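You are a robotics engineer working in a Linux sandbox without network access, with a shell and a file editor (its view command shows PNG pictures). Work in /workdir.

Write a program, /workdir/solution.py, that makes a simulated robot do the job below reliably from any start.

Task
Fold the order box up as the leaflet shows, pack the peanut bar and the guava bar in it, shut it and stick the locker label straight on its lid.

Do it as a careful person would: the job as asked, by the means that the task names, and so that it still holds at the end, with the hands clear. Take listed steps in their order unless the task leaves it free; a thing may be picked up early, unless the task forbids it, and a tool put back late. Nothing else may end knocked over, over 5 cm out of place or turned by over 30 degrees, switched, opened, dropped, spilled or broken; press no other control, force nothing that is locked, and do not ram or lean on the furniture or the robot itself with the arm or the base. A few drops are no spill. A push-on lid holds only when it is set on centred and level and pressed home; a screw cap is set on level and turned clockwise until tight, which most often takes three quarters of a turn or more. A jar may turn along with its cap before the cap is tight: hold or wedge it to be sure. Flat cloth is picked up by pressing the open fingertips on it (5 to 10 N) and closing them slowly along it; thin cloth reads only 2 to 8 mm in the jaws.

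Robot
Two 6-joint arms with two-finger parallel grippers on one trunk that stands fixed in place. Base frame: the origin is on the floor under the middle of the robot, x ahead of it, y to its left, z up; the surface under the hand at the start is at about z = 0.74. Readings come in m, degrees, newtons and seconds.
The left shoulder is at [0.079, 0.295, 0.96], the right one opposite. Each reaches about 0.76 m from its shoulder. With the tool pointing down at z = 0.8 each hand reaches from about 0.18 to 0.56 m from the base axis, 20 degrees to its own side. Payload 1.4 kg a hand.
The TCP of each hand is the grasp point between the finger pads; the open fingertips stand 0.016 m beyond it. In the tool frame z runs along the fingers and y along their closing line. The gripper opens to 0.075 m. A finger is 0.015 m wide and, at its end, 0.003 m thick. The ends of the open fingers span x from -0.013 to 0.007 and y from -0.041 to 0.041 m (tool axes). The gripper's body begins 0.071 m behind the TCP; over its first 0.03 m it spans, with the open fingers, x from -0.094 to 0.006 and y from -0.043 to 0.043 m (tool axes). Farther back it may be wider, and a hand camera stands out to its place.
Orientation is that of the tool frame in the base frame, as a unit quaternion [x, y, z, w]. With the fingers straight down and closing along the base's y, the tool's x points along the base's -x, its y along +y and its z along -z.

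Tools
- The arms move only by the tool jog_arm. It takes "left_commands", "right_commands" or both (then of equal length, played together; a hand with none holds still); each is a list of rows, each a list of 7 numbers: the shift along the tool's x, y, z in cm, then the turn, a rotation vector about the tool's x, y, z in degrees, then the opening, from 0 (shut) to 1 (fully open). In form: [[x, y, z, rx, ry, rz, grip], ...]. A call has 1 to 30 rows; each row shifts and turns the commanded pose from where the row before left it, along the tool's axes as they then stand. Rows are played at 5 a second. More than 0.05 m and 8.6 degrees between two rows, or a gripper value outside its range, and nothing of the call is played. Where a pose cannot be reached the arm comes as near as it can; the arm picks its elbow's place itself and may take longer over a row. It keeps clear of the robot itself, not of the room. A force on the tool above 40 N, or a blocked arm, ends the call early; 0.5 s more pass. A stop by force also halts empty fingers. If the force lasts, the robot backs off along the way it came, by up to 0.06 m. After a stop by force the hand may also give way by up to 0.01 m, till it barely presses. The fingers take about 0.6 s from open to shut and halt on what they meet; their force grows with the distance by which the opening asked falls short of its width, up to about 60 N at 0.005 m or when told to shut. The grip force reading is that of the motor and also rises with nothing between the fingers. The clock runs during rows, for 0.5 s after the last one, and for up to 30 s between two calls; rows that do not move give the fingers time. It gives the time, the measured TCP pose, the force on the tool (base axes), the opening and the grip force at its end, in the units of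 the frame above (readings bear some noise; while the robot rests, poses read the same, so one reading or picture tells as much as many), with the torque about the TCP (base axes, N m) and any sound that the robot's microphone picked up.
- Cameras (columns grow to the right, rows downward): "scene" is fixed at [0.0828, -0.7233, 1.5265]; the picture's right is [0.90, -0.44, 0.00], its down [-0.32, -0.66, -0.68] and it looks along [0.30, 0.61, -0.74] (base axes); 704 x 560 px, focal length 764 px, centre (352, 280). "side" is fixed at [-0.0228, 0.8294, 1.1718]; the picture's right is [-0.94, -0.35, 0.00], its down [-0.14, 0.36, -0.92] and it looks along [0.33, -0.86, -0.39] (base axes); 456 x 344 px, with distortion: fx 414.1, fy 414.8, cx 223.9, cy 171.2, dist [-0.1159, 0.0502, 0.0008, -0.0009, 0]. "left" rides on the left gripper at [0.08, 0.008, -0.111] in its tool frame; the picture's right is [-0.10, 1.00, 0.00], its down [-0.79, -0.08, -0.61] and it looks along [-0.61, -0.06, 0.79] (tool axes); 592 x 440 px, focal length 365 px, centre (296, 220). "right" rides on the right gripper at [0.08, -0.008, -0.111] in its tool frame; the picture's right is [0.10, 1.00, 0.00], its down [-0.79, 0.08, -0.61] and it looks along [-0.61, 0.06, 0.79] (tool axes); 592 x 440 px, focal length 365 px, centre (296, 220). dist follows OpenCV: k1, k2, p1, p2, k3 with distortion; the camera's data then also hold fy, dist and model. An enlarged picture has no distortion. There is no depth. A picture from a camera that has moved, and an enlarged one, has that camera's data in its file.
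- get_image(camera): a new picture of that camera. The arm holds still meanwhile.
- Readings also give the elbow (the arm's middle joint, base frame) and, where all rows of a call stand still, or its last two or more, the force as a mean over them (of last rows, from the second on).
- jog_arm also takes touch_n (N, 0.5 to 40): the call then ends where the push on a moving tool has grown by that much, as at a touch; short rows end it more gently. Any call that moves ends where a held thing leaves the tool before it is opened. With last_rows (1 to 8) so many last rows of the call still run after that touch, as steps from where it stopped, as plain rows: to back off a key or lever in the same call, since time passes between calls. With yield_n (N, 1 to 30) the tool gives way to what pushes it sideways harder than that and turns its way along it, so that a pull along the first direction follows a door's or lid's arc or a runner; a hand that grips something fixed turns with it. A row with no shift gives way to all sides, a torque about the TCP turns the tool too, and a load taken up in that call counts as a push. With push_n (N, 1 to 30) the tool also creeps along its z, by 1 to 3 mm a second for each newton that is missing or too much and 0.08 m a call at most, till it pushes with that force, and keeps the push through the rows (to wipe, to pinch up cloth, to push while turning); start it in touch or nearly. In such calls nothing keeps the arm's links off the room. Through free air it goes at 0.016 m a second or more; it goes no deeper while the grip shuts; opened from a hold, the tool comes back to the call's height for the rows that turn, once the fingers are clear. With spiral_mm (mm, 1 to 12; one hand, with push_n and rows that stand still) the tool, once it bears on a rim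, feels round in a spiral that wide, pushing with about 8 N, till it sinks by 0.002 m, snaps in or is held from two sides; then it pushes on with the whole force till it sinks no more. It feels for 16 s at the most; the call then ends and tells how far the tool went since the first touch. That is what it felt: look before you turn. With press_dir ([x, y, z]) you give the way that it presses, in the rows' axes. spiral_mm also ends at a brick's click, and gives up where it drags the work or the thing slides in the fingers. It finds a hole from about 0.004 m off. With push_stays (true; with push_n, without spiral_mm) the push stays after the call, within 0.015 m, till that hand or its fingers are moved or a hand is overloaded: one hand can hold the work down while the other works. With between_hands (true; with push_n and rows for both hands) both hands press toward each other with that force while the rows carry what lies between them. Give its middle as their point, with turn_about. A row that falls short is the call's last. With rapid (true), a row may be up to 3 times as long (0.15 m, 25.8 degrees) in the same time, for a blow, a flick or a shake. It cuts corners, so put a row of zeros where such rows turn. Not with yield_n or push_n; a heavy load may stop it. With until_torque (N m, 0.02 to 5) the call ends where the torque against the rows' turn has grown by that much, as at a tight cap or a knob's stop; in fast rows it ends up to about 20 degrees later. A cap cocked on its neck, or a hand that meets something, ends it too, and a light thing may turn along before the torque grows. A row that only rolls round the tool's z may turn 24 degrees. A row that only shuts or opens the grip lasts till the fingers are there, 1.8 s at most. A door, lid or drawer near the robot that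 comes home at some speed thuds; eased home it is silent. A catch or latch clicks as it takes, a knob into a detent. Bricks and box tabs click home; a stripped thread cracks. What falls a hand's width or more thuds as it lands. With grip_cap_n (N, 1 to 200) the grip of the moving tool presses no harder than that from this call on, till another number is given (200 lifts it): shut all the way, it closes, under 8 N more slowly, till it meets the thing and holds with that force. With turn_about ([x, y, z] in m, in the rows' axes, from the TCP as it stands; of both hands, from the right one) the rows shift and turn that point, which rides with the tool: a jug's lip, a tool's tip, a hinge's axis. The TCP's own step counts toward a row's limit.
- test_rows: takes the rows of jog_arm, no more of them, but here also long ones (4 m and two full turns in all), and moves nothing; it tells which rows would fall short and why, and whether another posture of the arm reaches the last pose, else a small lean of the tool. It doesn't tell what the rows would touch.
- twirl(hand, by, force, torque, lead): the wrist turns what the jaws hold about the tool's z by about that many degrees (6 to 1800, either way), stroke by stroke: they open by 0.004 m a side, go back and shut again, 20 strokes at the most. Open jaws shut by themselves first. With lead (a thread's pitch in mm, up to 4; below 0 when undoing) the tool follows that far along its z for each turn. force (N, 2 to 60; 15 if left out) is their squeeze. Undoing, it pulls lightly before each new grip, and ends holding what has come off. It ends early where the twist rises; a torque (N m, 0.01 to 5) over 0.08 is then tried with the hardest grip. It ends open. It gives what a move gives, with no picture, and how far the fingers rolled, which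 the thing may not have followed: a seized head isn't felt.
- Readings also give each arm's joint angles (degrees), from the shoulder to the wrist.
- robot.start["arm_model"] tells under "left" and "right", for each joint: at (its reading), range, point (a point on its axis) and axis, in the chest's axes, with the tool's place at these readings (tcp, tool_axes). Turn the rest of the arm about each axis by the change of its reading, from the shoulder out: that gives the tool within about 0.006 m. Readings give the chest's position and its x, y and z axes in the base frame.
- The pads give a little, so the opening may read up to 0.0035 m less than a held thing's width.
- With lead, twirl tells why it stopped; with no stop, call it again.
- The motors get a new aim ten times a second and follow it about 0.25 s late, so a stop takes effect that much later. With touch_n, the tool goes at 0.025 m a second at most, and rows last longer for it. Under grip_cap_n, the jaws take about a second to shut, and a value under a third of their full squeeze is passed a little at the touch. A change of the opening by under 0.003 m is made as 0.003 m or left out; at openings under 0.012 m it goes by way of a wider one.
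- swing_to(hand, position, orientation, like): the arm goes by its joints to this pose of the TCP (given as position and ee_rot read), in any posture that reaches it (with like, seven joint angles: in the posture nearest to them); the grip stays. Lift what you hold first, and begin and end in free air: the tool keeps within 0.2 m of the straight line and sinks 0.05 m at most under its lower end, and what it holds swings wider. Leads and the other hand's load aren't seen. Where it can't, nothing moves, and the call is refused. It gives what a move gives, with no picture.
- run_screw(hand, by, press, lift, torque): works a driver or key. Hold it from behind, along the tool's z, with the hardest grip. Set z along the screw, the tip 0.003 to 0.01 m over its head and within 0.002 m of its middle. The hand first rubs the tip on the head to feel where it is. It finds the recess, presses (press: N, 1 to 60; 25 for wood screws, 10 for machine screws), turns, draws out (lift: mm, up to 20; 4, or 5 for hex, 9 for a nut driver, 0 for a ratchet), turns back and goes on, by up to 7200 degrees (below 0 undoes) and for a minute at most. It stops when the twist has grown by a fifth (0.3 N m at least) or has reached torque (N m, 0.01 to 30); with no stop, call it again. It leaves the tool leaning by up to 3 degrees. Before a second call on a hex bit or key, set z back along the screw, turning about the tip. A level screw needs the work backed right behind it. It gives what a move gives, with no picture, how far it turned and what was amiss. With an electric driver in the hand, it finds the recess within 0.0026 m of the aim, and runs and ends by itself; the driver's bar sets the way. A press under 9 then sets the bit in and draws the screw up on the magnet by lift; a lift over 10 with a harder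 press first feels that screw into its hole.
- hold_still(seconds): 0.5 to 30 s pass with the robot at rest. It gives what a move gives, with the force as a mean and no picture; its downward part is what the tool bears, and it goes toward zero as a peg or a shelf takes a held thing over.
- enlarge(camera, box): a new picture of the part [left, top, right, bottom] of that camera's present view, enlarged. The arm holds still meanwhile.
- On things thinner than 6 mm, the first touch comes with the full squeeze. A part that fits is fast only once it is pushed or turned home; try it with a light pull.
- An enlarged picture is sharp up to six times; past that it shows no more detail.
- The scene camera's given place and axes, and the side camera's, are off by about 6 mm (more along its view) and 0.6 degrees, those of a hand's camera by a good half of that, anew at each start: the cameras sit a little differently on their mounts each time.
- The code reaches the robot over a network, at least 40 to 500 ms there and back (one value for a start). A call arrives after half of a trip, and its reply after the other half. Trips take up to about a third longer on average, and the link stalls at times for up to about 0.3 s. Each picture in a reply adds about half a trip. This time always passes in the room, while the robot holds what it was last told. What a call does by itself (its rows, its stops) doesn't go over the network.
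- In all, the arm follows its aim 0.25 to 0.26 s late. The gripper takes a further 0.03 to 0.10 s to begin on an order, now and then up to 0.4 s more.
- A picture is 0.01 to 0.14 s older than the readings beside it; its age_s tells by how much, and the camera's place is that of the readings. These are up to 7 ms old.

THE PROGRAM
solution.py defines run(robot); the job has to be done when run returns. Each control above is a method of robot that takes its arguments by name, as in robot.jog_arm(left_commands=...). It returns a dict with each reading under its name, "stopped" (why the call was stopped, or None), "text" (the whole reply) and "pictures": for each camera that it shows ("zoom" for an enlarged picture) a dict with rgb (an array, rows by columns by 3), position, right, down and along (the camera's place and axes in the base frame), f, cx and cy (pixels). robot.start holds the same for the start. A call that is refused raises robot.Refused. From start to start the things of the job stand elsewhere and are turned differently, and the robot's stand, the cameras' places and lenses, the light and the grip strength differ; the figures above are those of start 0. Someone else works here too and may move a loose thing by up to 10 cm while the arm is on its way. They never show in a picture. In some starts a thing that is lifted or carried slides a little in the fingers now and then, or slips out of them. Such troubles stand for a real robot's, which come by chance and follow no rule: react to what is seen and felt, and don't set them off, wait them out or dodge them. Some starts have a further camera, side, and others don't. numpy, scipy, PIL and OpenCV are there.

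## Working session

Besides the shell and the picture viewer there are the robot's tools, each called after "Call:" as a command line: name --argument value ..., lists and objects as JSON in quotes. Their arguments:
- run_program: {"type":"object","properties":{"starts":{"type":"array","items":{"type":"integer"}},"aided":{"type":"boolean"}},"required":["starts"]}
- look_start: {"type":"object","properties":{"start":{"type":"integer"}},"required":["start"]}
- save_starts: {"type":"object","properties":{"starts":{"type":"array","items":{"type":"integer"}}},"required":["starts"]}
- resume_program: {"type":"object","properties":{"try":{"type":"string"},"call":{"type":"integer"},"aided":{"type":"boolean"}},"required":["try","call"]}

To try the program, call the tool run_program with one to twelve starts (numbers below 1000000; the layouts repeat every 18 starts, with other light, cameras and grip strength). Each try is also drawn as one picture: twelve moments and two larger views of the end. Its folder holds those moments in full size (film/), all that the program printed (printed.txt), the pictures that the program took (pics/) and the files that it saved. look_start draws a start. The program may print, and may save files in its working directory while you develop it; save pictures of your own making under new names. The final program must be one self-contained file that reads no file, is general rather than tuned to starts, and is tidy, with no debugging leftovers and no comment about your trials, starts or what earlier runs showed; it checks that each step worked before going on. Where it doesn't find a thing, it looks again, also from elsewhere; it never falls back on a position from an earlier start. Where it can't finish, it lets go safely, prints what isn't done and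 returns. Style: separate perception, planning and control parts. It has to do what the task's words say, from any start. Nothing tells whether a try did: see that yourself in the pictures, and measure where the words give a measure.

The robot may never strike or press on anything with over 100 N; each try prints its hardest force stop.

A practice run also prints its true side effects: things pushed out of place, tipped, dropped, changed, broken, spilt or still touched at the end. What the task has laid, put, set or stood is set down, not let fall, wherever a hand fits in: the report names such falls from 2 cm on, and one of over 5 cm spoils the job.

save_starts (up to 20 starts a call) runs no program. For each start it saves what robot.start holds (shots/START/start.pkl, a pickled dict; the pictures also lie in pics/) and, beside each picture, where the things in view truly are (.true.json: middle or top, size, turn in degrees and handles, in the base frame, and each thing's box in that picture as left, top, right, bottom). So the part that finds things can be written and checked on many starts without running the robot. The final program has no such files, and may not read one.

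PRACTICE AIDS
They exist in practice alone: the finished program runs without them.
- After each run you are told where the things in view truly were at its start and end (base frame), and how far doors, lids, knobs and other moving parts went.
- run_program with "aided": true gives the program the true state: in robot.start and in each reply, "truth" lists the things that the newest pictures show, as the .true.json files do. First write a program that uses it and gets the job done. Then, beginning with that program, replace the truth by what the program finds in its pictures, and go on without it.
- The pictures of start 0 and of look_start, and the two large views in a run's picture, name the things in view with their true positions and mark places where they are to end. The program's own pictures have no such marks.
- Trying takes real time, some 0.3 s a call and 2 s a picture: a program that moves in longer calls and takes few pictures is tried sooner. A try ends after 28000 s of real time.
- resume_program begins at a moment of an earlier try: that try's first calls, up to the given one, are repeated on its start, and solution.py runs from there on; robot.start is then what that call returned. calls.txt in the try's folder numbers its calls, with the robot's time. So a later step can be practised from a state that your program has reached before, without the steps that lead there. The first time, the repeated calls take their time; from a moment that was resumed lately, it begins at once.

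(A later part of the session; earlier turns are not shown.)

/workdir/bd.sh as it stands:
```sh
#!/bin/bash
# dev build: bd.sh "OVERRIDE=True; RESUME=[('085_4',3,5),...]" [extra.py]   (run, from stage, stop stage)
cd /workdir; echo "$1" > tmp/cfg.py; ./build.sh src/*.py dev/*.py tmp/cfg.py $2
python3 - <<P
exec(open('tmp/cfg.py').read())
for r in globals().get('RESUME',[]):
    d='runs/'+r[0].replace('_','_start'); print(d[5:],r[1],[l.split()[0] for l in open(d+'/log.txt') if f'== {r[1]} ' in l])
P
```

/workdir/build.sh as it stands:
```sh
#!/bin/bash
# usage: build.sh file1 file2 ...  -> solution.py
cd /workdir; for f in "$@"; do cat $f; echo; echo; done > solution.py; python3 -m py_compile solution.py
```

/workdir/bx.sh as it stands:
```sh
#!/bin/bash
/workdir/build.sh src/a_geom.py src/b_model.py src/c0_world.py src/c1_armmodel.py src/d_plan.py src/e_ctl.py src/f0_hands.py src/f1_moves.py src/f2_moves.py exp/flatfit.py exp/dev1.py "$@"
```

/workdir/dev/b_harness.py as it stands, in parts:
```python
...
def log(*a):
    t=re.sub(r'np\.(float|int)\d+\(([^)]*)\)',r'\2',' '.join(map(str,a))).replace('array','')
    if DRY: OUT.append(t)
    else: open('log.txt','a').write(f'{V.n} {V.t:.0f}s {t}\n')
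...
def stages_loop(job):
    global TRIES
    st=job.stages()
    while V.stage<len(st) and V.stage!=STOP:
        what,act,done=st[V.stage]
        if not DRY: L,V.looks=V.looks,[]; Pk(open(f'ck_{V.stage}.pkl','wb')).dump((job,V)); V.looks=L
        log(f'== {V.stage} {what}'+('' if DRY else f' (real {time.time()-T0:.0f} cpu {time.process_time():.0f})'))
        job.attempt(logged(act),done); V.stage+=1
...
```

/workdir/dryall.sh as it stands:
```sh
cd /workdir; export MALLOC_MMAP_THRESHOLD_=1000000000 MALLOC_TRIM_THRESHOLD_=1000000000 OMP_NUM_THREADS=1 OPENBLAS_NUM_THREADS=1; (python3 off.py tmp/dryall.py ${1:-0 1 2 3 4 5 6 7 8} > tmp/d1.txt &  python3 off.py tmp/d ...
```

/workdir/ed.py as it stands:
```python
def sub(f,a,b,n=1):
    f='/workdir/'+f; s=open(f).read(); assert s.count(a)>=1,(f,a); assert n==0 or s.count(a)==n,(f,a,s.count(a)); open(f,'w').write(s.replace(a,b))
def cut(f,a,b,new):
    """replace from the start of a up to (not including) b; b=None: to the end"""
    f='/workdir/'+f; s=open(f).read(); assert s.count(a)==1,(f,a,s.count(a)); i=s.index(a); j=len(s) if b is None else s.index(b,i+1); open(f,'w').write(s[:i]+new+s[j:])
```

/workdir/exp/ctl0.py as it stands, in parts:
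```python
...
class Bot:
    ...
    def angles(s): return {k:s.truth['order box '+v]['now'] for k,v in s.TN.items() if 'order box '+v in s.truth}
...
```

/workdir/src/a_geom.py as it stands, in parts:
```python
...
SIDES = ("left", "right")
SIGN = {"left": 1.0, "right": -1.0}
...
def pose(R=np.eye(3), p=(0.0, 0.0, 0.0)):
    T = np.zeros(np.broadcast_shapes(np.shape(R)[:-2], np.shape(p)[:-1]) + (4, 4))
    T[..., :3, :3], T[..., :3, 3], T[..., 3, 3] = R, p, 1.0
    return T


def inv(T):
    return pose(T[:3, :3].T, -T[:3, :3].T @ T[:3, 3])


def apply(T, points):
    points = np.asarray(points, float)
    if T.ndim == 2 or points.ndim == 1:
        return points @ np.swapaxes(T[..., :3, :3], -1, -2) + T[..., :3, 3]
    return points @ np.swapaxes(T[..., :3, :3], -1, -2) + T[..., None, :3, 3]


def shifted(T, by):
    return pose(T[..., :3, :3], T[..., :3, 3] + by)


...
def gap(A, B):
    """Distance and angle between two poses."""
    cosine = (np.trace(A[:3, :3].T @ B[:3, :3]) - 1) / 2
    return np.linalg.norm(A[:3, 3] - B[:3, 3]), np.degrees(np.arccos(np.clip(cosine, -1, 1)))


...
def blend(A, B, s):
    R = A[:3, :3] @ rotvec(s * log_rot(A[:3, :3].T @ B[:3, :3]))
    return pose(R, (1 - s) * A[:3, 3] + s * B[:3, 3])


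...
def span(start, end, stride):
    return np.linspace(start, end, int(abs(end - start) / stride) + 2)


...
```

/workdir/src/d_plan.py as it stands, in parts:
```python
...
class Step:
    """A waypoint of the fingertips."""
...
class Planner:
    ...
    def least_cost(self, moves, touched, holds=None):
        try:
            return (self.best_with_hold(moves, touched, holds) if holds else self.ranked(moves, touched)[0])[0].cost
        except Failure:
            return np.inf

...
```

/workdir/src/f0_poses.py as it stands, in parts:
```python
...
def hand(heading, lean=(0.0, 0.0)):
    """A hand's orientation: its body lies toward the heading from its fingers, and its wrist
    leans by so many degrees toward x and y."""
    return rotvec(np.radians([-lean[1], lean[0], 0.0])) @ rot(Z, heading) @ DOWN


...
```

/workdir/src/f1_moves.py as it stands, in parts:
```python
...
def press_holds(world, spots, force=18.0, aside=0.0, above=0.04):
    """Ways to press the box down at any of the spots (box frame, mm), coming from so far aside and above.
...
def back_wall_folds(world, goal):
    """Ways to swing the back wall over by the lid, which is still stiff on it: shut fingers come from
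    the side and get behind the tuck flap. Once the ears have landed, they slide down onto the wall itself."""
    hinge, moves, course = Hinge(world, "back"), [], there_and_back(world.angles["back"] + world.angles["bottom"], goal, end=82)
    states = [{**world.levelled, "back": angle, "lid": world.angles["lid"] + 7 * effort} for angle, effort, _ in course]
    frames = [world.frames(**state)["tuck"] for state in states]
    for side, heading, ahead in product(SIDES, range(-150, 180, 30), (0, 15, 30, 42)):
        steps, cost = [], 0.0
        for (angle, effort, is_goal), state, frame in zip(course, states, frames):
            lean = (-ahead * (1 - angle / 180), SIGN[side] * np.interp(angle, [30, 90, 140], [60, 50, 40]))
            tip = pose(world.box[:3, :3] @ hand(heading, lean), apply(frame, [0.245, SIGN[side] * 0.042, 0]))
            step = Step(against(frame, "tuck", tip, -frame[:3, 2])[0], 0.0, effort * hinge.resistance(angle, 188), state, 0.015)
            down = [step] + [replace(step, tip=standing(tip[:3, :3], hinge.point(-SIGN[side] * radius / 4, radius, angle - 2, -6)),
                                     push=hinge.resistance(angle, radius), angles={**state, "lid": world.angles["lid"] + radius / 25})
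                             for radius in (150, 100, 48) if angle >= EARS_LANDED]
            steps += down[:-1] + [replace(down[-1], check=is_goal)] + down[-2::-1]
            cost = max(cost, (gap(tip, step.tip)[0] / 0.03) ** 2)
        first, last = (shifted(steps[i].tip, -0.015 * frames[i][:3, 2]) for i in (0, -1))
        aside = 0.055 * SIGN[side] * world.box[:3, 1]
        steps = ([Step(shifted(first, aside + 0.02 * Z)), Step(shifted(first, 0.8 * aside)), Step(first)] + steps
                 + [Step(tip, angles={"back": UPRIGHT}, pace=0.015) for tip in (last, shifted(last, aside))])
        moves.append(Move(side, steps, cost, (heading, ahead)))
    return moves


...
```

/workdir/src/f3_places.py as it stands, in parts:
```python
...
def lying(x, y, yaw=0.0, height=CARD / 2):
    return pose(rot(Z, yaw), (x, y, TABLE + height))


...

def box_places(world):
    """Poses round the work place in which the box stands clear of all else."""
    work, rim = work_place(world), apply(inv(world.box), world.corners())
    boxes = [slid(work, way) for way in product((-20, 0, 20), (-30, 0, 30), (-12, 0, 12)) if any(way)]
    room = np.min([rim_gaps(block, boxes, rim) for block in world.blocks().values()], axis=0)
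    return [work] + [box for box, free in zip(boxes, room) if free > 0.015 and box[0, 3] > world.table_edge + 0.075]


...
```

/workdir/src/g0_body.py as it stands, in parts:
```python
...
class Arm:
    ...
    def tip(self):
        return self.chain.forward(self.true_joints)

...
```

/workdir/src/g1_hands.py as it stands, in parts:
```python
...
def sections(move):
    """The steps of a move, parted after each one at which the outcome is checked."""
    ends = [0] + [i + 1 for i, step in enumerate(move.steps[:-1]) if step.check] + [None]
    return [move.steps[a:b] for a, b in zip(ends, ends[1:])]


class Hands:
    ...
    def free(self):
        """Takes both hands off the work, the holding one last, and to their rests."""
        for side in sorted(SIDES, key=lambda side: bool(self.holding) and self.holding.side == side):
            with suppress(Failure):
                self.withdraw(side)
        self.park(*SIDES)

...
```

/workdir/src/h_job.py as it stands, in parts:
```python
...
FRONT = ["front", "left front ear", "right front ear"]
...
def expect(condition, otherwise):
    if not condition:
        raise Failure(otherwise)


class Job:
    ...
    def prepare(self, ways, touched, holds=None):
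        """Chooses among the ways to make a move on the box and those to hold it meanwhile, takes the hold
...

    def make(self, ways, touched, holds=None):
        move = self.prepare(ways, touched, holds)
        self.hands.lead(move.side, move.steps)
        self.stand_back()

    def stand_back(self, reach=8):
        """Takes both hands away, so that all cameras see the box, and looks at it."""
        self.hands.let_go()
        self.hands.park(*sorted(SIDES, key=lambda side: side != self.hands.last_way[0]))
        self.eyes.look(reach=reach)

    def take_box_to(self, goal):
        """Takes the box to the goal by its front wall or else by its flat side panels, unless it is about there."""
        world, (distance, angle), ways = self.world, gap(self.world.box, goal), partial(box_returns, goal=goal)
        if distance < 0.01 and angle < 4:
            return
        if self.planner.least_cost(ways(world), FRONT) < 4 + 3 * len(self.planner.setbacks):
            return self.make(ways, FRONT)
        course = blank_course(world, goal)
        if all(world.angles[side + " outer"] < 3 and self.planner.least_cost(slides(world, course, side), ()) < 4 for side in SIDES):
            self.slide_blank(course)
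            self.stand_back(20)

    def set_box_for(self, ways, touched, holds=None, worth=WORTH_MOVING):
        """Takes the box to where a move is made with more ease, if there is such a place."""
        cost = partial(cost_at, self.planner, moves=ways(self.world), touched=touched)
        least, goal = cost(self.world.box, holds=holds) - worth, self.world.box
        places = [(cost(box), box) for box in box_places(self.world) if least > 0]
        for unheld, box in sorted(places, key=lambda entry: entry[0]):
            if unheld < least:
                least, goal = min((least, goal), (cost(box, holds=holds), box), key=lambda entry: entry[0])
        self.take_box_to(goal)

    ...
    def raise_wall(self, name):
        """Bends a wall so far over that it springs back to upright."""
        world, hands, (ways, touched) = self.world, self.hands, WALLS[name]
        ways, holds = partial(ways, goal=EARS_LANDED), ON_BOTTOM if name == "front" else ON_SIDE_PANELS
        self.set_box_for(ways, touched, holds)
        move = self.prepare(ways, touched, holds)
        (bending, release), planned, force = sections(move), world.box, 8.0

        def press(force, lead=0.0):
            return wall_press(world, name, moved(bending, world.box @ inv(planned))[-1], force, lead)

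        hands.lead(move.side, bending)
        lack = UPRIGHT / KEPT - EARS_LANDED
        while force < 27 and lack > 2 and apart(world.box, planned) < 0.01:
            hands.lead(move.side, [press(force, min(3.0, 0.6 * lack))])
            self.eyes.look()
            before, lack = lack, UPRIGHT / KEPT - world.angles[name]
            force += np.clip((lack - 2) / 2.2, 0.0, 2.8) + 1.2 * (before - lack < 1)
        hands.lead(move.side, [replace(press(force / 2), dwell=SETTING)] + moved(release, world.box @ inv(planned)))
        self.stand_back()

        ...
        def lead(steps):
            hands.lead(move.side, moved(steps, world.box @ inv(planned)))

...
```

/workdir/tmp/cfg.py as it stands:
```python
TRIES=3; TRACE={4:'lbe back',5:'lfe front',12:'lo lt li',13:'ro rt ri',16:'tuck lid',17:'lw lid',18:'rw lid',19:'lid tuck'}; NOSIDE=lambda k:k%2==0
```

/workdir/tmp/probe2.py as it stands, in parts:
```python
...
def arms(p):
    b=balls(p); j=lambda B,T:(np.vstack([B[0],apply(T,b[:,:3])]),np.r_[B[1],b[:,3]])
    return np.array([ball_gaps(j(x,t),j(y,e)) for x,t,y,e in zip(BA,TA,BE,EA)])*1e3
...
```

```bash
cd /workdir && python3 - <<'EOF'
from ed import *
sub('src/f1_moves.py','for side, heading, ahead in product(SIDES, range(-150, 180, 30), (0, 15, 30, 42)):','for side, heading, ahead in product(SIDES, (30, 0, -90), (0, 15, 30, 42)):')
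sub('src/f1_moves.py','tip = pose(world.box[:3, :3] @ hand(heading, lean), apply(frame, [0.245','tip = pose(world.box[:3, :3] @ hand(SIGN[side] * heading, lean), apply(frame, [0.245')
sub('src/h_job.py','''        (bending, release), planned, force = sections(move), world.box, 8.0
''','''        (bending, release), arm, planned, force = sections(move), hands.arms[move.side], world.box, 8.0
''')
sub('src/h_job.py','''            hands.lead(move.side, [press(force, min(3.0, 0.6 * lack))])
''','''            hands.lead(move.side, [press(force, min(3.0, 0.6 * lack))])
            expect(arm.tip[2, 3] > arm.aim[2, 3] - 0.015, "the fingers slide off the wall")
''')
sub('src/f3_places.py','''def box_places(world):''','''def box_drags(world, goal):
    """Ways to press open fingers on a side panel that still lies flat, and to drag the box by it to the goal or halfway."""
    spots = [(10, SIGN[side] * v, 1.5, 0) for side, v in product(SIDES, (125, 190)) if world.angles[side + " outer"] < 3]
    moves = []
    for hold, part in product(press_holds(world, spots, force=8.0), (1.0, 0.5)):
        pressing, boxes = hold.steps[-1], [blend(world.box, goal, part * share) for share in span(0, 1, 0.25)]
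        steps = hold.steps + [replace(pressing, tip=box @ inv(world.box) @ pressing.tip, box=box) for box in boxes + boxes[-1:]]
        steps += [Step(shifted(steps[-1].tip, height * Z), pressing.opening, box=boxes[-1]) for height in (0.0, 0.04)]
        moves.append(replace(hold, steps=steps, cost=hold.cost + 4 * (1 - part)))
    return moves


def box_places(world):''')
cut('src/h_job.py','    def take_box_to(self, goal):','    def set_box_for(','''    def take_box_to(self, goal):
        """Takes the box toward the goal by its front wall or else by a flat side panel, unless it is about there."""
        distance, angle = gap(self.world.box, goal)
        if distance > 0.01 or angle > 4:
            for ways, touched in ((partial(box_returns, goal=goal), FRONT), (partial(box_drags, goal=goal), ())):
                if self.planner.least_cost(ways(self.world), touched) < 4 + 3 * len(self.planner.setbacks):
                    return self.make(ways, touched, reach=20 if touched == () else 8)

''')
EOF
sed -n '/def take_box_to/,/def set_box_for/p' src/h_job.py; cat ed.py; sed -n '/^def span/,/^def /p' src/a_geom.py; sed -n '/    def look/,/    def [a-z_]*(/p' src/g2_eyes.py; sed -n '/^def fit_box/,/^def /p' src/c2_vision.py; grep -l "slide_blank" runs/1{12,19,24}_*/log.txt | while read f; do awk -v f=$f '/== 2 /{s=1} s&&/slide_blank/{print f": "$0}' $f; done | cut -c1-150
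```

```text
    def take_box_to(self, goal):
        """Takes the box toward the goal by its front wall or else by a flat side panel, unless it is about there."""
        distance, angle = gap(self.world.box, goal)
        if distance > 0.01 or angle > 4:
            for ways, touched in ((partial(box_returns, goal=goal), FRONT), (partial(box_drags, goal=goal), ())):
                if self.planner.least_cost(ways(self.world), touched) < 4 + 3 * len(self.planner.setbacks):
                    return self.make(ways, touched, reach=20 if touched == () else 8)

    def set_box_for(self, ways, touched, holds=None, worth=WORTH_MOVING):
def sub(f,a,b,n=1):
    f='/workdir/'+f; s=open(f).read(); assert s.count(a)>=1,(f,a); assert n==0 or s.count(a)==n,(f,a,s.count(a)); open(f,'w').write(s.replace(a,b))
def cut(f,a,b,new):
    """replace from the start of a up to (not including) b; b=None: to the end"""
    f='/workdir/'+f; s=open(f).read(); assert s.count(a)==1,(f,a,s.count(a)); i=s.index(a); j=len(s) if b is None else s.index(b,i+1); open(f,'w').write(s[:i]+new+s[j:])
def span(start, end, stride):
    return np.linspace(start, end, int(abs(end - start) / stride) + 2)


def wrap(degrees, period=360.0):
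    def look(self, cameras=None, reach=8):
        """Measures the box and its creases, and tells how far it has moved."""
        world = self.world
        cameras, fast = cameras or [*self.fixed, *SIDES], NAMES if world.is_flat else world.fast
        views = [self.view(camera, around(world.corners(), 0.04)) for camera in cameras]
        fit = fit_box(views, world.box, world.angles, world.worked, fast, reach)
        if fit.support()[1] < 0.85 and 5 < world.angles["bottom"] + world.angles["back"] < 60:
            rocked = {**world.angles, "bottom": world.angles["back"], "back": world.angles["bottom"]}
            fit = better(fit, fit_box(views, world.box, rocked, world.worked, fast, reach))
        if fit.support()[1] < 0.55:
            views = [self.view(camera, around(world.corners(), 0.12)) for camera in cameras]
            box = search_box(views, world.angles, yaw_of(world.box) + np.arange(-42, 43, 6))
            fit = better(fit, fit_box(views, box, world.angles, world.worked, fast, 20))
            if fit.support()[1] < 0.3:
                raise Failure("the box isn't seen")
        distance = apart(fit.box, world.box)
        world.box, world.angles, world.worked = fit.box, fit.angles, {}
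        return distance
def fit_box(views, box, angles, worked, fast=(), reach=8):
    """The worked creases may be anywhere in the range that is given for them and the fast ones are as they were.
    So are the others, about, unless what they carry isn't seen there."""
    fit = Fit(views, box, angles)
    doubts = {name: 8.0 if name in worked else 3.0 if abs(angles[name]) > 5 else 0.5 for name in NAMES if name not in fast}
    fit.refine((reach, (reach + 5) / 2, 5), reach, doubts)
    for _ in range(3):
        (good, total), is_settled = fit.tally() @ CARRIES.T, True
        for i, name in enumerate(NAMES):
            is_missed = good[i] < 0.62 * total[i] - 6
            if name in doubts and not name.endswith(("top", "inner")) and (name in worked or is_missed and name != "bottom"):
                if fit.choose(guesses(name, *worked.get(name, ())), angles, 0.06 if name in worked else 0.2):
                    doubts[name], is_settled = 8.0, False
                    good, total = fit.refine((5, 3), 3, doubts).tally() @ CARRIES.T
        if is_settled:
            break
    return fit.refine((4, 3, 2), 3, doubts)


def better(fit, other):
runs/124_start178/log.txt: 171 350s  # slide_blank L ((-35, 185), 0, (0, 0)) c0.5 
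```

```bash
cd /workdir && python3 - <<'EOF'
from ed import *
cut('src/h_job.py','    def take_box_to(self, goal):','    def set_box_for(','''    def take_box_to(self, goal):
        """Takes the box toward the goal by its front wall or else by a flat side panel, unless it is about there."""
        distance, angle = gap(self.world.box, goal)
        if distance < 0.01 and angle < 4:
            return
        for ways, touched, reach in ((box_returns, FRONT, 8), (box_drags, (), 20)):
            if self.planner.least_cost(ways(self.world, goal), touched) < 4 + 3 * len(self.planner.setbacks):
                return self.make(partial(ways, goal=goal), touched, reach=reach)

''')
sub('src/h_job.py','''    def make(self, ways, touched, holds=None):
        move = self.prepare(ways, touched, holds)
        self.hands.lead(move.side, move.steps)
        self.stand_back()
''','''    def make(self, ways, touched, holds=None, reach=8):
        move = self.prepare(ways, touched, holds)
        self.hands.lead(move.side, move.steps)
        self.stand_back(reach)
''')
EOF
cat > exp/e80.py <<'EOF'
def main(job):
    global STOP
    STOP=4; stages_loop(job)
    w=job.world
    sgn=1 if V.key%2 else -1
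    for goal in (lying(w.table_edge+0.06,w.box[1,3]+0.025*sgn,-35*sgn),):
        log('  DRAG to',rr(goal[:2,3]*1e3),-35*sgn)
        try: job.make(partial(box_drags,goal=goal),(),reach=20)
        except Failure as e: log('  FAIL drag',e); job.hands.free()
    STOP=6; stages_loop(job)
EOF
grep -n "BOXTO" -B3 -A3 dev/b_harness.py | cut -c1-200; grep -n "'box_returns'\|box_returns" dev/*.py | cut -c1-250; (time ./dryall.sh "6 0 8" "16 3 12") 2>&1 | cut -c1-170; grep -h back_wall_folds tmp/dry{6,0,8,16,3,12}.txt
```

```text
189-        log(f'     {i}',' '.join(f'{ab(n)}={A[n]:.0f}' for n in W['names'] if n in A),'tip',rr(apply(inv(s.world.box),a.tip[:3,3])*1e3),'e',rr((a.tip-a.aim)[:3,3]*1e3),'f',rr(a.exerted(),1),'o%.0f
190-@patch(Job,'take_box_to')
191-def _(old,s,g):
192:    if gap(g,s.world.box)[0]>.01 or gap(g,s.world.box)[1]>4: log('   BOXTO',bstr(g))
193-    return old(s,g)
194-class Pk(pickle.Pickler):
195-    def persistent_id(s,o):
S6 shifts 1 boxto 2 slides 0 t=1086 calls 401
S0 shifts 2 boxto 3 slides 0 t=1118 calls 419
S8 shifts 1 boxto 1 slides 1 t=1070 calls 395
   # back_wall_folds R (-90, 0) c5.3 leaflet:9@2 | hold L (10, 200, 1.5, 0) c0.2 
S16 shifts 2 boxto 2 slides 2 t=1121 calls 417
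S3 shifts 0 boxto 4 slides 0 t=1056 calls 396
S12 shifts 0 boxto 5 slides 1 t=1100 calls 412

real	2m33.220s
user	4m45.524s
sys	0m0.232s
 # back_wall_folds R (30, 0) c2.2  | hold L (10, 200, 1.5, 0) c0.2 
 # back_wall_folds R (30, 0) c1.4  | hold L (12, -93.0, 1.5, 90) c0.5 
 # back_wall_folds L (30, 0) c2.1  | hold R (10, -185, 1.5, 0) c0.3 
 # back_wall_folds R (-90, 0) c1.4  | hold L (12, -93.0, 1.5, 90) c0.5 
 # back_wall_folds R (-90, 0) c5.3 leaflet:9@2 | hold L (10, 200, 1.5, 0) c0.2 
 # back_wall_folds R (-90, 0) c1.4  | hold L (12, -93.0, 1.5, 90) c0.5 
 # back_wall_folds R (-90, 0) c4.4  | hold L (10, 200, 1.5, 0) c0.2 
 # back_wall_folds R (-90, 0) c1.4  | hold L (12, -93.0, 1.5, 90) c0.5 
 # back_wall_folds R (30, 0) c2.3  | hold L (10, 185, 1.5, 0) c0.3 
 # back_wall_folds L (0, 15) c2.0  | hold R (12, -93.0, 1.5, 90) c0.5 
 # back_wall_folds L (30, 0) c2.1  | hold R (10, -185, 1.5, 0) c0.3 
 # back_wall_folds R (30, 0) c1.9  | hold L (12, -93.0, 1.5, 90) c0.5 
```

```bash
cd /workdir && for f in runs/1{07,12,19,24}_*/log.txt; do awk '/== 12 /{s=1} s&&/# back_wall_folds/{print $5,$6,$7}' $f; done | sort | uniq -c; ./bd.sh "TRIES=3; TRACE={4:'lbe back',5:'lfe front'}" exp/e80.py
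```

```text
      4 L (-90, 0)
      1 L (-90, 15)
      6 L (0, 0)
      5 L (30, 0)
     11 L (30, 15)
      7 R (-30, 0)
     11 R (90, 0)
```

Call:
run_program --starts '[204,168,178,142]' --aided true

```text
start 204: the program ran to its end; ended at 562 s after 357 calls; force stops 0; side effects: none; picture: runs/131_start204/film.png
truly, at the start (base frame, m): order box middle [0.383, 0.064, 0.741], turned -81.0 degrees; peanut bar middle [0.291, 0.34, 0.748], turned -121.0 degrees; order box inside top [0.386, 0.065, 0.743], turned -81.0 degrees; guava bar middle [0.489, 0.389, 0.748], turned 20.0 degrees; locker label middle [0.399, -0.27, 0.815], turned -128.0 degrees; order box right front ear middle [0.317, -0.062, 0.741], turned to -0.0 degrees (shut 90.0, open 0.0); order box front wall middle [0.298, 0.051, 0.741], turned to 0.0 degrees (shut 90.0, open 0.0); order box right outer wall middle [0.401, -0.057, 0.741], turned to -0.0 degrees (shut 90.0, open 0.0); order box right wall top middle [0.406, -0.089, 0.741], turned to 0.0 degrees (shut 90.0, open 0.0); order box right inner wall middle [0.411, -0.121, 0.741], turned to 0.0 degrees (shut 90.0, open 0.0); order box left inner wall middle [0.355, 0.249, 0.741], turned to 0.0 degrees (shut 90.0, open 0.0); order box left wall top middle [0.359, 0.217, 0.741], turned to 0.0 degrees (shut 90.0, open 0.0); order box left outer wall middle [0.364, 0.185, 0.741], turned to -0.0 degrees (shut 90.0, open 0.0); order box left front ear middle [0.282, 0.165, 0.741], turned to -0.0 degrees (shut 90.0, open 0.0); order box right back ear middle [0.483, -0.037, 0.741], turned to 0.0 degrees (shut 90.0, open 0.0); order box left back ear middle [0.449, 0.19, 0.741], turned to 0.0 degrees (shut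 90.0, open 0.0)
truly, at the end (base frame, m): order box middle [0.373, 0.112, 0.741], turned -99.0 degrees; peanut bar middle [0.378, 0.513, 0.748], turned -90.0 degrees; order box inside top [0.377, 0.112, 0.743], turned -99.0 degrees; guava bar middle [0.489, 0.389, 0.748], turned 20.0 degrees; locker label middle [0.399, -0.27, 0.815], turned -128.0 degrees; label feeder middle [0.446, -0.307, 0.777], turned -128.0 degrees; order box left front ear middle [0.35, 0.206, 0.773], turned to 92.4 degrees (shut 90.0, open 0.0); order box front wall middle [0.312, 0.122, 0.77], turned to 78.9 degrees (shut 90.0, open 0.0); order box left wall top middle [0.398, 0.265, 0.742], turned to -0.1 degrees (shut 90.0, open 0.0); order box left inner wall middle [0.403, 0.296, 0.741], turned to 0.1 degrees (shut 90.0, open 0.0); order box left outer wall middle [0.392, 0.233, 0.742], turned to 0.0 degrees (shut 90.0, open 0.0); order box right lid wing middle [0.453, -0.005, 0.847], turned to 0.2 degrees (shut 90.0, open 0.0); order box right inner wall middle [0.343, -0.072, 0.742], turned to 0.0 degrees (shut 90.0, open 0.0); order box left back ear middle [0.431, 0.194, 0.777], turned to 89.4 degrees (shut 90.0, open 0.0); order box left lid wing middle [0.486, 0.198, 0.847], turned to 0.0 degrees (shut 90.0, open 0.0); order box right wall top middle [0.348, -0.041, 0.742], turned to -0.0 degrees (shut 90.0, open 0.0)
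truly, parts that move: order box right front ear turns from 90 (shut) to 0 (open) degrees: -0 at the start, -37.6 to -0 on the way, -18.6 at the end; order box front wall turns from 90 (shut) to 0 (open) degrees: 0 at the start, 0 to 149 on the way, 78.9 at the end; order box right outer wall turns from 90 (shut) to 0 (open) degrees: -0 at the start, -0 to 3.3 on the way, 0 at the end; order box right wall top turns from 90 (shut) to 0 (open) degrees: 0 at the start, 0 to 0.2 on the way, -0 at the end; order box right inner wall turns from 90 (shut) to 0 (open) degrees: 0 at the start, 0 to 0.2 on the way, 0 at the end; order box left inner wall turns from 90 (shut) to 0 (open) degrees: 0 at the start, 0 to 1 on the way, 0.1 at the end; order box left wall top turns from 90 (shut) to 0 (open) degrees: 0 at the start, -0.1 to 1.5 on the way, -0.1 at the end; order box left outer wall turns from 90 (shut) to 0 (open) degrees: -0 at the start, -0 to 4.3 on the way, 0 at the end

start 168: the program ran to its end; ended at 556 s after 355 calls; force stops 0; side effects: none; picture: runs/131_start168/film.png
truly, at the start (base frame, m): order box middle [0.383, 0.064, 0.741], turned -81.0 degrees; peanut bar middle [0.291, 0.34, 0.748], turned -121.0 degrees; order box inside top [0.386, 0.065, 0.743], turned -81.0 degrees; guava bar middle [0.489, 0.389, 0.748], turned 20.0 degrees; locker label middle [0.399, -0.27, 0.815], turned -128.0 degrees; order box left inner wall middle [0.355, 0.249, 0.741], turned to 0.0 degrees (shut 90.0, open 0.0); order box right front ear middle [0.317, -0.062, 0.741], turned to -0.0 degrees (shut 90.0, open 0.0); order box left wall top middle [0.359, 0.217, 0.741], turned to 0.0 degrees (shut 90.0, open 0.0); order box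 left outer wall middle [0.364, 0.185, 0.741], turned to -0.0 degrees (shut 90.0, open 0.0); order box front wall middle [0.298, 0.051, 0.741], turned to 0.0 degrees (shut 90.0, open 0.0); order box left front ear middle [0.282, 0.165, 0.741], turned to -0.0 degrees (shut 90.0, open 0.0); order box left back ear middle [0.449, 0.19, 0.741], turned to 0.0 degrees (shut 90.0, open 0.0); order box right outer wall middle [0.401, -0.057, 0.741], turned to -0.0 degrees (shut 90.0, open 0.0); order box right wall top middle [0.406, -0.089, 0.741], turned to 0.0 degrees (shut 90.0, open 0.0); order box right inner wall middle [0.411, -0.121, 0.741], turned to 0.0 degrees (shut 90.0, open 0.0); order box left lid wing middle [0.535, 0.192, 0.741], turned to 0.0 degrees (shut 90.0, open 0.0)
truly, at the end (base frame, m): order box middle [0.393, 0.091, 0.741], turned -89.0 degrees; peanut bar middle [0.378, 0.516, 0.748], turned -90.0 degrees; order box inside top [0.397, 0.091, 0.743], turned -89.0 degrees; guava bar middle [0.489, 0.389, 0.748], turned 20.0 degrees; locker label middle [0.399, -0.27, 0.815], turned -128.0 degrees; label feeder middle [0.446, -0.307, 0.777], turned -128.0 degrees; order box left lid wing middle [0.481, 0.195, 0.851], turned to 0.1 degrees (shut 90.0, open 0.0); order box left inner wall middle [0.391, 0.278, 0.742], turned to 0.0 degrees (shut 90.0, open 0.0); order box left wall top middle [0.391, 0.246, 0.742], turned to -0.0 degrees (shut 90.0, open 0.0); order box left front ear middle [0.355, 0.18, 0.773], turned to 91.4 degrees (shut 90.0, open 0.0); order box left back ear middle [0.433, 0.181, 0.775], turned to 91.4 degrees (shut 90.0, open 0.0); order box left outer wall middle [0.392, 0.213, 0.742], turned to 0.0 degrees (shut 90.0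, open 0.0); order box right inner wall middle [0.395, -0.096, 0.742], turned to 0.1 degrees (shut 90.0, open 0.0); order box tuck flap middle [0.504, 0.092, 0.927], turned to 1.2 degrees (shut 90.0, open 0.0); order box right lid wing middle [0.484, -0.011, 0.851], turned to 0.2 degrees (shut 90.0, open 0.0); order box right wall top middle [0.395, -0.064, 0.742], turned to 0.0 degrees (shut 90.0, open 0.0)
truly, parts that move: order box left inner wall turns from 90 (shut) to 0 (open) degrees: 0 at the start, 0 to 1.2 on the way, 0 at the end; order box right front ear turns from 90 (shut) to 0 (open) degrees: -0 at the start, -32.7 to -0 on the way, -16.2 at the end; order box left wall top turns from 90 (shut) to 0 (open) degrees: 0 at the start, -0.1 to 1.9 on the way, -0 at the end; order box left outer wall turns from 90 (shut) to 0 (open) degrees: -0 at the start, -0.2 to 4.6 on the way, 0 at the end; order box front wall turns from 90 (shut) to 0 (open) degrees: 0 at the start, 0 to 147.9 on the way, 79.3 at the end; order box left front ear turns from 90 (shut) to 0 (open) degrees: -0 at the start, -32.7 to 155.1 on the way, 91.4 at the end; order box left back ear turns from 90 (shut) to 0 (open) degrees: 0 at the start, -35.8 to 154.3 on the way, 91.4 at the end; order box right outer wall turns from 90 (shut) to 0 (open) degrees: -0 at the start, -0 to 2.4 on the way, 0 at the end

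start 178: the program ran to its end; ended at 724 s after 367 calls; force stops 0; side effects: none; picture: runs/131_start178/film.png
truly, at the start (base frame, m): order box middle [0.251, 0.02, 0.741], turned -64.0 degrees; peanut bar middle [0.29, 0.287, 0.748], turned -146.0 degrees; order box inside top [0.254, 0.021, 0.743], turned -64.0 degrees; guava bar middle [0.431, 0.332, 0.748], turned -130.0 degrees; locker label middle [0.474, -0.346, 0.815], turned -51.0 degrees; order box right outer wall middle [0.305, -0.09, 0.741], turned to -0.0 degrees (shut 90.0, open 0.0); order box right wall top middle [0.319, -0.119, 0.741], turned to 0.0 degrees (shut 90.0, open 0.0); order box right back ear middle [0.377, -0.046, 0.741], turned to 0.0 degrees (shut 90.0, open 0.0); order box right inner wall middle [0.333, -0.148, 0.741], turned to 0.0 degrees (shut 90.0, open 0.0); order box left lid wing middle [0.357, 0.188, 0.741], turned to 0.0 degrees (shut 90.0, open 0.0); order box right front ear middle [0.226, -0.121, 0.741], turned to -0.0 degrees (shut 90.0, open 0.0); order box left back ear middle [0.275, 0.16, 0.741], turned to 0.0 degrees (shut 90.0, open 0.0); order box back wall middle [0.327, 0.058, 0.741], turned to -0.0 degrees (shut 90.0, open 0.0); order box right lid wing middle [0.449, 0.003, 0.741], turned to 0.0 degrees (shut 90.0, open 0.0); order box tuck flap middle [0.474, 0.13, 0.741], turned to -0.0 degrees (shut 90.0, open 0.0); order box lid middle [0.402, 0.095, 0.741], turned to -0.0 degrees (shut 90.0, open 0.0)
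truly, at the end (base frame, m): order box middle [0.367, 0.031, 0.741], turned -90.0 degrees; peanut bar middle [0.412, 0.457, 0.748], turned -90.0 degrees; order box inside top [0.371, 0.031, 0.743], turned -90.0 degrees; guava bar middle [0.44, 0.332, 0.748], turned -90.0 degrees; locker label middle [0.474, -0.346, 0.815], turned -51.0 degrees; order box right lid wing middle [0.454, -0.072, 0.851], turned to 0.0 degrees (shut 90.0, open 0.0); label feeder middle [0.521, -0.308, 0.777], turned -51.0 degrees; order box left inner wall middle [0.368, 0.218, 0.742], turned to 0.0 degrees (shut 90.0, open 0.0); order box right inner wall middle [0.366, -0.155, 0.742], turned to 0.1 degrees (shut 90.0, open 0.0); order box left lid wing middle [0.455, 0.134, 0.851], turned to 0.2 degrees (shut 90.0, open 0.0); order box left wall top middle [0.368, 0.186, 0.742], turned to -0.0 degrees (shut 90.0, open 0.0); order box right wall top middle [0.366, -0.124, 0.742], turned to -0.1 degrees (shut 90.0, open 0.0); order box right back ear middle [0.436, -0.083, 0.766], turned to -14.7 degrees (shut 90.0, open 0.0); order box left front ear middle [0.331, 0.12, 0.773], turned to 93.6 degrees (shut 90.0, open 0.0); order box left outer wall middle [0.367, 0.154, 0.742], turned to 0.0 degrees (shut 90.0, open 0.0); order box right outer wall middle [0.366, -0.091, 0.742], turned to 0.0 degrees (shut 90.0, open 0.0)
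truly, parts that move: order box right outer wall turns from 90 (shut) to 0 (open) degrees: -0 at the start, -0 to 0.8 on the way, 0 at the end; order box right wall top turns from 90 (shut) to 0 (open) degrees: 0 at the start, -0.1 to 0.4 on the way, -0.1 at the end; order box right back ear turns from 90 (shut) to 0 (open) degrees: 0 at the start, -30.2 to 0 on the way, -14.7 at the end; order box right inner wall turns from 90 (shut) to 0 (open) degrees: 0 at the start, 0 to 0.4 on the way, 0.1 at the end; order box left lid wing turns from 90 (shut) to 0 (open) degrees: 0 at the start, 0 to 0.2 on the way, 0.2 at the end; order box right front ear turns from 90 (shut) to 0 (open) degrees: -0 at the start, -37.1 to -0 on the way, -18.6 at the end; order box left back ear turns from 90 (shut) to 0 (open) degrees: 0 at the start, -30.2 to 154.5 on the way, 92.4 at the end; order box back wall turns from 90 (shut) to 0 (open) degrees: -0 at the start, -0 to 148.6 on the way, 73.8 at the end

start 142: the program ran to its end; ended at 695 s after 376 calls; force stops 0; side effects: none; picture: runs/131_start142/film.png
truly, at the start (base frame, m): order box middle [0.251, 0.02, 0.741], turned -64.0 degrees; peanut bar middle [0.29, 0.287, 0.748], turned -146.0 degrees; order box inside top [0.254, 0.021, 0.743], turned -64.0 degrees; guava bar middle [0.431, 0.332, 0.748], turned -130.0 degrees; locker label middle [0.474, -0.346, 0.815], turned -51.0 degrees; order box right outer wall middle [0.305, -0.09, 0.741], turned to -0.0 degrees (shut 90.0, open 0.0); order box right front ear middle [0.226, -0.121, 0.741], turned to -0.0 degrees (shut 90.0, open 0.0); order box right wall top middle [0.319, -0.119, 0.741], turned to 0.0 degrees (shut 90.0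, open 0.0); order box front wall middle [0.174, -0.018, 0.741], turned to 0.0 degrees (shut 90.0, open 0.0); order box right back ear middle [0.377, -0.046, 0.741], turned to 0.0 degrees (shut 90.0, open 0.0); order box back wall middle [0.327, 0.058, 0.741], turned to -0.0 degrees (shut 90.0, open 0.0); order box right inner wall middle [0.333, -0.148, 0.741], turned to 0.0 degrees (shut 90.0, open 0.0); order box left lid wing middle [0.357, 0.188, 0.741], turned to 0.0 degrees (shut 90.0, open 0.0); order box left back ear middle [0.275, 0.16, 0.741], turned to 0.0 degrees (shut 90.0, open 0.0); order box left outer wall middle [0.196, 0.129, 0.741], turned to -0.0 degrees (shut 90.0, open 0.0); order box right lid wing middle [0.449, 0.003, 0.741], turned to 0.0 degrees (shut 90.0, open 0.0)
truly, at the end (base frame, m): order box middle [0.379, 0.031, 0.741], turned -90.0 degrees; peanut bar middle [0.403, 0.46, 0.748], turned -90.0 degrees; order box inside top [0.383, 0.031, 0.743], turned -90.0 degrees; guava bar middle [0.432, 0.335, 0.748], turned -91.0 degrees; locker label middle [0.474, -0.346, 0.815], turned -51.0 degrees; order box right front ear middle [0.31, -0.082, 0.768], turned to -14.7 degrees (shut 90.0, open 0.0); order box left inner wall middle [0.38, 0.218, 0.742], turned to 0.0 degrees (shut 90.0, open 0.0); order box left wall top middle [0.379, 0.186, 0.742], turned to -0.0 degrees (shut 90.0, open 0.0); order box left lid wing middle [0.466, 0.134, 0.851], turned to 0.2 degrees (shut 90.0, open 0.0); order box right inner wall middle [0.378, -0.155, 0.742], turned to 0.1 degrees (shut 90.0, open 0.0); order box right wall top middle [0.378, -0.123, 0.742], turned to -0.1 degrees (shut 90.0, open 0.0); order box left front ear middle [0.342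, 0.119, 0.773], turned to 94.9 degrees (shut 90.0, open 0.0); order box left outer wall middle [0.379, 0.154, 0.742], turned to 0.1 degrees (shut 90.0, open 0.0); order box right outer wall middle [0.378, -0.091, 0.742], turned to 0.0 degrees (shut 90.0, open 0.0); order box left back ear middle [0.419, 0.121, 0.775], turned to 89.9 degrees (shut 90.0, open 0.0); order box right lid wing middle [0.466, -0.072, 0.851], turned to 0.1 degrees (shut 90.0, open 0.0)
truly, parts that move: order box right outer wall turns from 90 (shut) to 0 (open) degrees: -0 at the start, -0 to 0.4 on the way, 0 at the end; order box right front ear turns from 90 (shut) to 0 (open) degrees: -0 at the start, -30.4 to -0 on the way, -14.7 at the end; order box right wall top turns from 90 (shut) to 0 (open) degrees: 0 at the start, -0.1 to 0.3 on the way, -0.1 at the end; order box front wall turns from 90 (shut) to 0 (open) degrees: 0 at the start, 0 to 147.2 on the way, 79.4 at the end; order box right back ear turns from 90 (shut) to 0 (open) degrees: 0 at the start, -31.7 to 0 on the way, -15.5 at the end; order box back wall turns from 90 (shut) to 0 (open) degrees: -0 at the start, -0 to 149 on the way, 73.9 at the end; order box right inner wall turns from 90 (shut) to 0 (open) degrees: 0 at the start, 0 to 0.4 on the way, 0.1 at the end; order box left lid wing turns from 90 (shut) to 0 (open) degrees: 0 at the start, 0 to 0.2 on the way, 0.2 at the end
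```

```bash
cd /workdir && python3 sm.py 131 2 4 | cut -c1-1500
```

```text
S142: [2]; BOXTO 352,30,-12.0; #161 box_drags L c0.0; box 350,26,-11.2; #171 front_wall_folds L c0.4; front=138 lfe=-6 rfe=-6; front=141 lfe=-13(!10) rfe=-13; front=145 lfe=-23(!5) rfe=-23; front=147 lfe=-28 rfe=-28; front=88 lfe=-15 rfe=-15; [3]; BOXTO 332,30,0.0; #211 box_returns L c0.0; box 330,31,-0.1 front=86?; #229 back_wall_folds R c4.8; regain right -8,-1,-7; back=142 lbe=-12 rbe=-12; back=147 lbe=-25 rbe=-25(!-19); back=89? lbe=-16 rbe=-16?; DRAG to 234,56 -35; #265 box_drags L c0.0; box 324,17,-4.1 back=86?; [4]; BOXTO 384,35,0.0; #280 box_returns L c0.0; box 382,34,0.0 front=84?; #296 ear_folds L c0.9; lfe=-18?; back=74? lfe=-15 lbe=90; STOPPED; 693s real 802 cpu 82 pics 204
S168: [2]; #136 front_wall_folds L c0.3; front=138 lfe=-6 rfe=-6; front=140 lfe=-10 rfe=-10; front=143 lfe=-18 rfe=-18; front=146 lfe=-26 rfe=-26; front=148 lfe=-30(!-20) rfe=-30; front=88? lfe=-16 rfe=-16; [3]; BOXTO 348,90,-12.0; #183 box_returns L c0.0; box 349,91,-11.8; #199 back_wall_folds R c4.0; back=141 lbe=-8 rbe=-8(!-3); back=146 lbe=-20 rbe=-20; back=149 lbe=-29 rbe=-29; front=86? back=89? lbe=-18 rbe=-18?; DRAG to 240,116 -35; #238 box_drags L c0.0; box 341,94,-9.6 back=87?; [4]; BOXTO 388,85,0.0; #254 box_returns L c0.0; regain left 1,5,6; box 387,87,0.3 back=86?; #274 ear_folds L c1.1; lbe=-21?; lbe=-18; back=73? lbe=92; STOPPED; 555s real 675 cpu 69 pics 192
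S178: [2]; #160 front_wall_folds L c1.7; front=138 lfe=-8 rfe=-8; front=142 lfe=-16 rfe=-16; front=146 lfe=-26 rfe=-26; front=149 lfe=-35 rfe=-35; front=88? lfe=-19 rfe=-19; [3]; BOXTO 332,30,0.0; #200 box_returns L c0.0; box 332,29,-1.1; #216 back_wall_folds R c4.9; regain right -4,-3,-5; back=142 lbe=-13 rfe=-22? rbe=-13; back=148 lbe=-26 rbe=-26(!-21); front=86? back=89? lbe=-15 rfe=-18? rbe=-15; DRAG to 206,54 -35; #253 box_drags L c0.0; box 307,20,-7.1 back=87?; [4]; BOXTO 364,40,0.0; #268 box_returns L c0.0; box 363,37,-0.1; #284 ear_folds L c0.7; back=74? lbe=92?; STOPPED; 722s real 852 cpu 100 pics 194
S204: [2]; #122 front_wall_folds L c0.3 margin8; front=138 lfe=-7 rfe=-7; front=141(!135) lfe=-13 rfe=-13; front=144(!138) lfe=-21(!-1) rfe=-21(!-15); front=148(!124) lfe=-30(!-3) rfe=-30(!-10); box 375,91,-3.5 front=149(!121) lfe=-36(!-7) rfe=-36(!-6); front=72 lfe=-17 rfe=-17; #176 front_wall_folds L c0.1; front=145 lfe=-26(!-15) rfe=-26; front=149 lfe=-37(!-32) rfe=-37; front=89 lfe=-19 rfe=-19; [3]; BOXTO 368,90,-12.0; #206 box_returns L c0.0; box 369,92,-11.6; #222 back_wall_folds R c3.9; back=141 lbe=-9 rbe=-9(!0); back=145 lbe=-18 rbe=-18; back=147 lbe=-23 rbe=-23; back=85? lbe=-12? rbe=-10; DRAG to 244,67 35; #260 box_drags L c0.0; box 371,111,-9.4 back=83?; [4]; #277 ear_folds L c0.9; front=87?; back=68? lbe=89; STOPPED; 561s real 703 cpu 73 pics 206
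```

```bash
cd /workdir && awk '$2>=238 && $2<=250' runs/131_start168/trace.txt | cut -c1-200; awk '$2>=161 && $2<=170' runs/131_start142/trace.txt | cut -c1-200; grep -n "box " runs/131_start142/log.txt | sed -n 1,12p | cut -c1-150; sed -n 238,246p runs/131_start168/calls.txt
```

```text
4 244 r26 |L 11,193,27 e2,2,-1 p0,0,0 f0,-0,-0 F0,-0,-4 o59/0
4 245 r2 |L 12,194,42 e4,2,1 p0,0,0 f0,-1,-1 F-0,0,-3 o59/0
2 166 r25 |L 11,123,41 e1,-2,-0 p0,0,0 f-0,0,0 F0,0,-4 o61/0
4:35 50s    look 0.92 box 269,21,26.1
12:85 153s    look 0.91 box 255,21,26.6
18:115 204s    look 0.96 box 316,-41,0.1
21:125 222s    look 0.97 box 332,-7,-19.7
25:161 305s    look 0.90 box 344,15,-6.7 bottom=0 front=46 back=29?
29:171 327s    look 0.90 box 350,26,-11.2
39:229 419s    look 0.92 box 330,31,-0.1 front=86?
47:280 521s    look 0.91 box 324,17,-4.1 back=86?
51:296 562s    look 0.93 box 382,34,0.0 front=84?
238 385.1 s enlarge
239 391.9 s jog_arm
240 393.1 s jog_arm
241 393.2 s enlarge
242 393.4 s enlarge
243 393.6 s enlarge
244 399.6 s jog_arm
245 400.6 s jog_arm
246 406.0 s jog_arm
```

```bash
cd /workdir && grep -n "trace" -B8 -A3 dev/b_harness.py | cut -c1-330 | head -40; sed -n 246,256p runs/131_start168/calls.txt; sed -n '/DRAG/,/== 4/p' runs/131_start168/log.txt | cut -c1-200
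```

```text
26-        V.t+=.7+.2*len(kw.get('left_commands') or kw.get('right_commands') or [])+kw.get('seconds',0)
27-        return dict(stopped=None,text='')
28-    if name not in('get_image','enlarge'): V.fresh=V.n
29-    r=old(s,name,**kw); note(r)
30-    if name=='enlarge': p=r['pictures']['zoom']; V.pics.append((V.n,kw['camera'],p['f'],p['cx'],p['cy']))
31-    elif 'left_position' in r:
32-        for l in r['text'].split('\n'):
33-            if l and not l.startswith(('t:','left_','right_','chest','left joints','right joints','stops so')): log('  >>',l[:110])
34:        if name in('jog_arm','hold_still') and V.stage and any(f.name=='lead' for f in traceback.extract_stack()): trace(s,r,name,kw)
35-    return r
36:def trace(b,r,name,kw):
37-    w=JOB.world; t=f'{V.stage} {V.n} '+('dwell' if name=='hold_still' else 'r%d'%len(kw.get('left_commands') or kw['right_commands'])); work=JOB.hands.last_way[0]
38-    for x,a in b.arms.items():
39-        if x+'_commands' in kw or name=='hold_still' and x==work: t+=f" |{x[0].upper()} {rr(apply(inv(w.box),a.tip[:3,3])*1e3)} e{rr((a.tip-a.aim)[:3,3]*1e3)} p{rr(a.push)} f{rr(a.exerted())} F{rr(r[x+'_force'])} o{a.opening*1e3:.0f}/{a.grip:.0f}"
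40-    names=TRACE.get(V.stage)
41-    if names and work and (name=='hold_still' or work+'_commands' in kw) and w.worked:
42-        JOB.eyes.view('side' if work=='left' and 'side' in JOB.eyes.fixed else 'scene',around(b.arms[work].tip[:3,3]+.02*Z,.075)); B,A=trueangles(w)
43-        t+=' || '+' '.join(f'{ab(n)}={A[n]:.0f}' for n in A if ab(n) in names.split())+('' if B is None or apart(V.G@B,w.box)<.003 else ' B'+dpose(V.G@B,w.box))
44:    open('trace.txt','a').write(t+'\n')
45-@patch(Body,'regain')
46-def _(old,s,side):
47-    a=s.arms[side]; e=rr((a.tip-a.aim)[:3,3]*1e3); r=old(s,side); log('   regain',side,e,'' if r else 'REFUSED'); return r
--
195-    def persistent_id(s,o):
196-        if isinstance(o,type) and globals().get(o.__name__) is o and o.__module__==Body.__module__: return o.__name__
197-        if o is ROBOT: return 'ROBOT'
198-class Uk(pickle.Unpickler):
199-    def persistent_load(s,i): return globals()[i]
200-def logged(act):
201-    def f():
202-        try: act()
203:        except Failure as e: log('  FAIL',e,[x.name for x in traceback.extract_tb(e.__traceback__) if x.name not in('f','_','<lambda>','expect')]); raise
204-    return f
205-def stages_loop(job):
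206-    global TRIES
--
220-    global ROBOT,JOB,V,T0,STOP; ROBOT=robot; dev_init(); T0=time.time()
221-    try:
222-        if RESUME:
223-            C=[(Uk(open('/workdir/runs/%s/ck_%d.pkl'%(r[0].replace('_','_start'),r[1]),'rb')).load(),r) for r in RESUME]
246 406.0 s jog_arm
247 406.1 s enlarge
248 406.3 s enlarge
249 406.5 s enlarge
250 406.6 s enlarge
251 420.1 s enlarge
252 420.3 s enlarge
253 420.4 s enlarge
254 420.6 s enlarge
255 425.9 s jog_arm
256 426.0 s enlarge
238 384s   DRAG to 240,116 -35
238 384s  # box_drags L (10, 190.0, 1.5, 0) c0.0 
254 406s    look 0.93 box 341,94,-9.6 back=87?
254 406s == 4 left back ear (real 500 cpu 63)
```

```bash
cd /workdir; grep -n "pace" src/d_plan.py | head -3
```

```text
6:    return np.linspace(a, b, count) / 1000
78:    pace: float = 0.008  # the way covered in one row
246:        s = np.linspace(0, 1, 25)[:, None]
```

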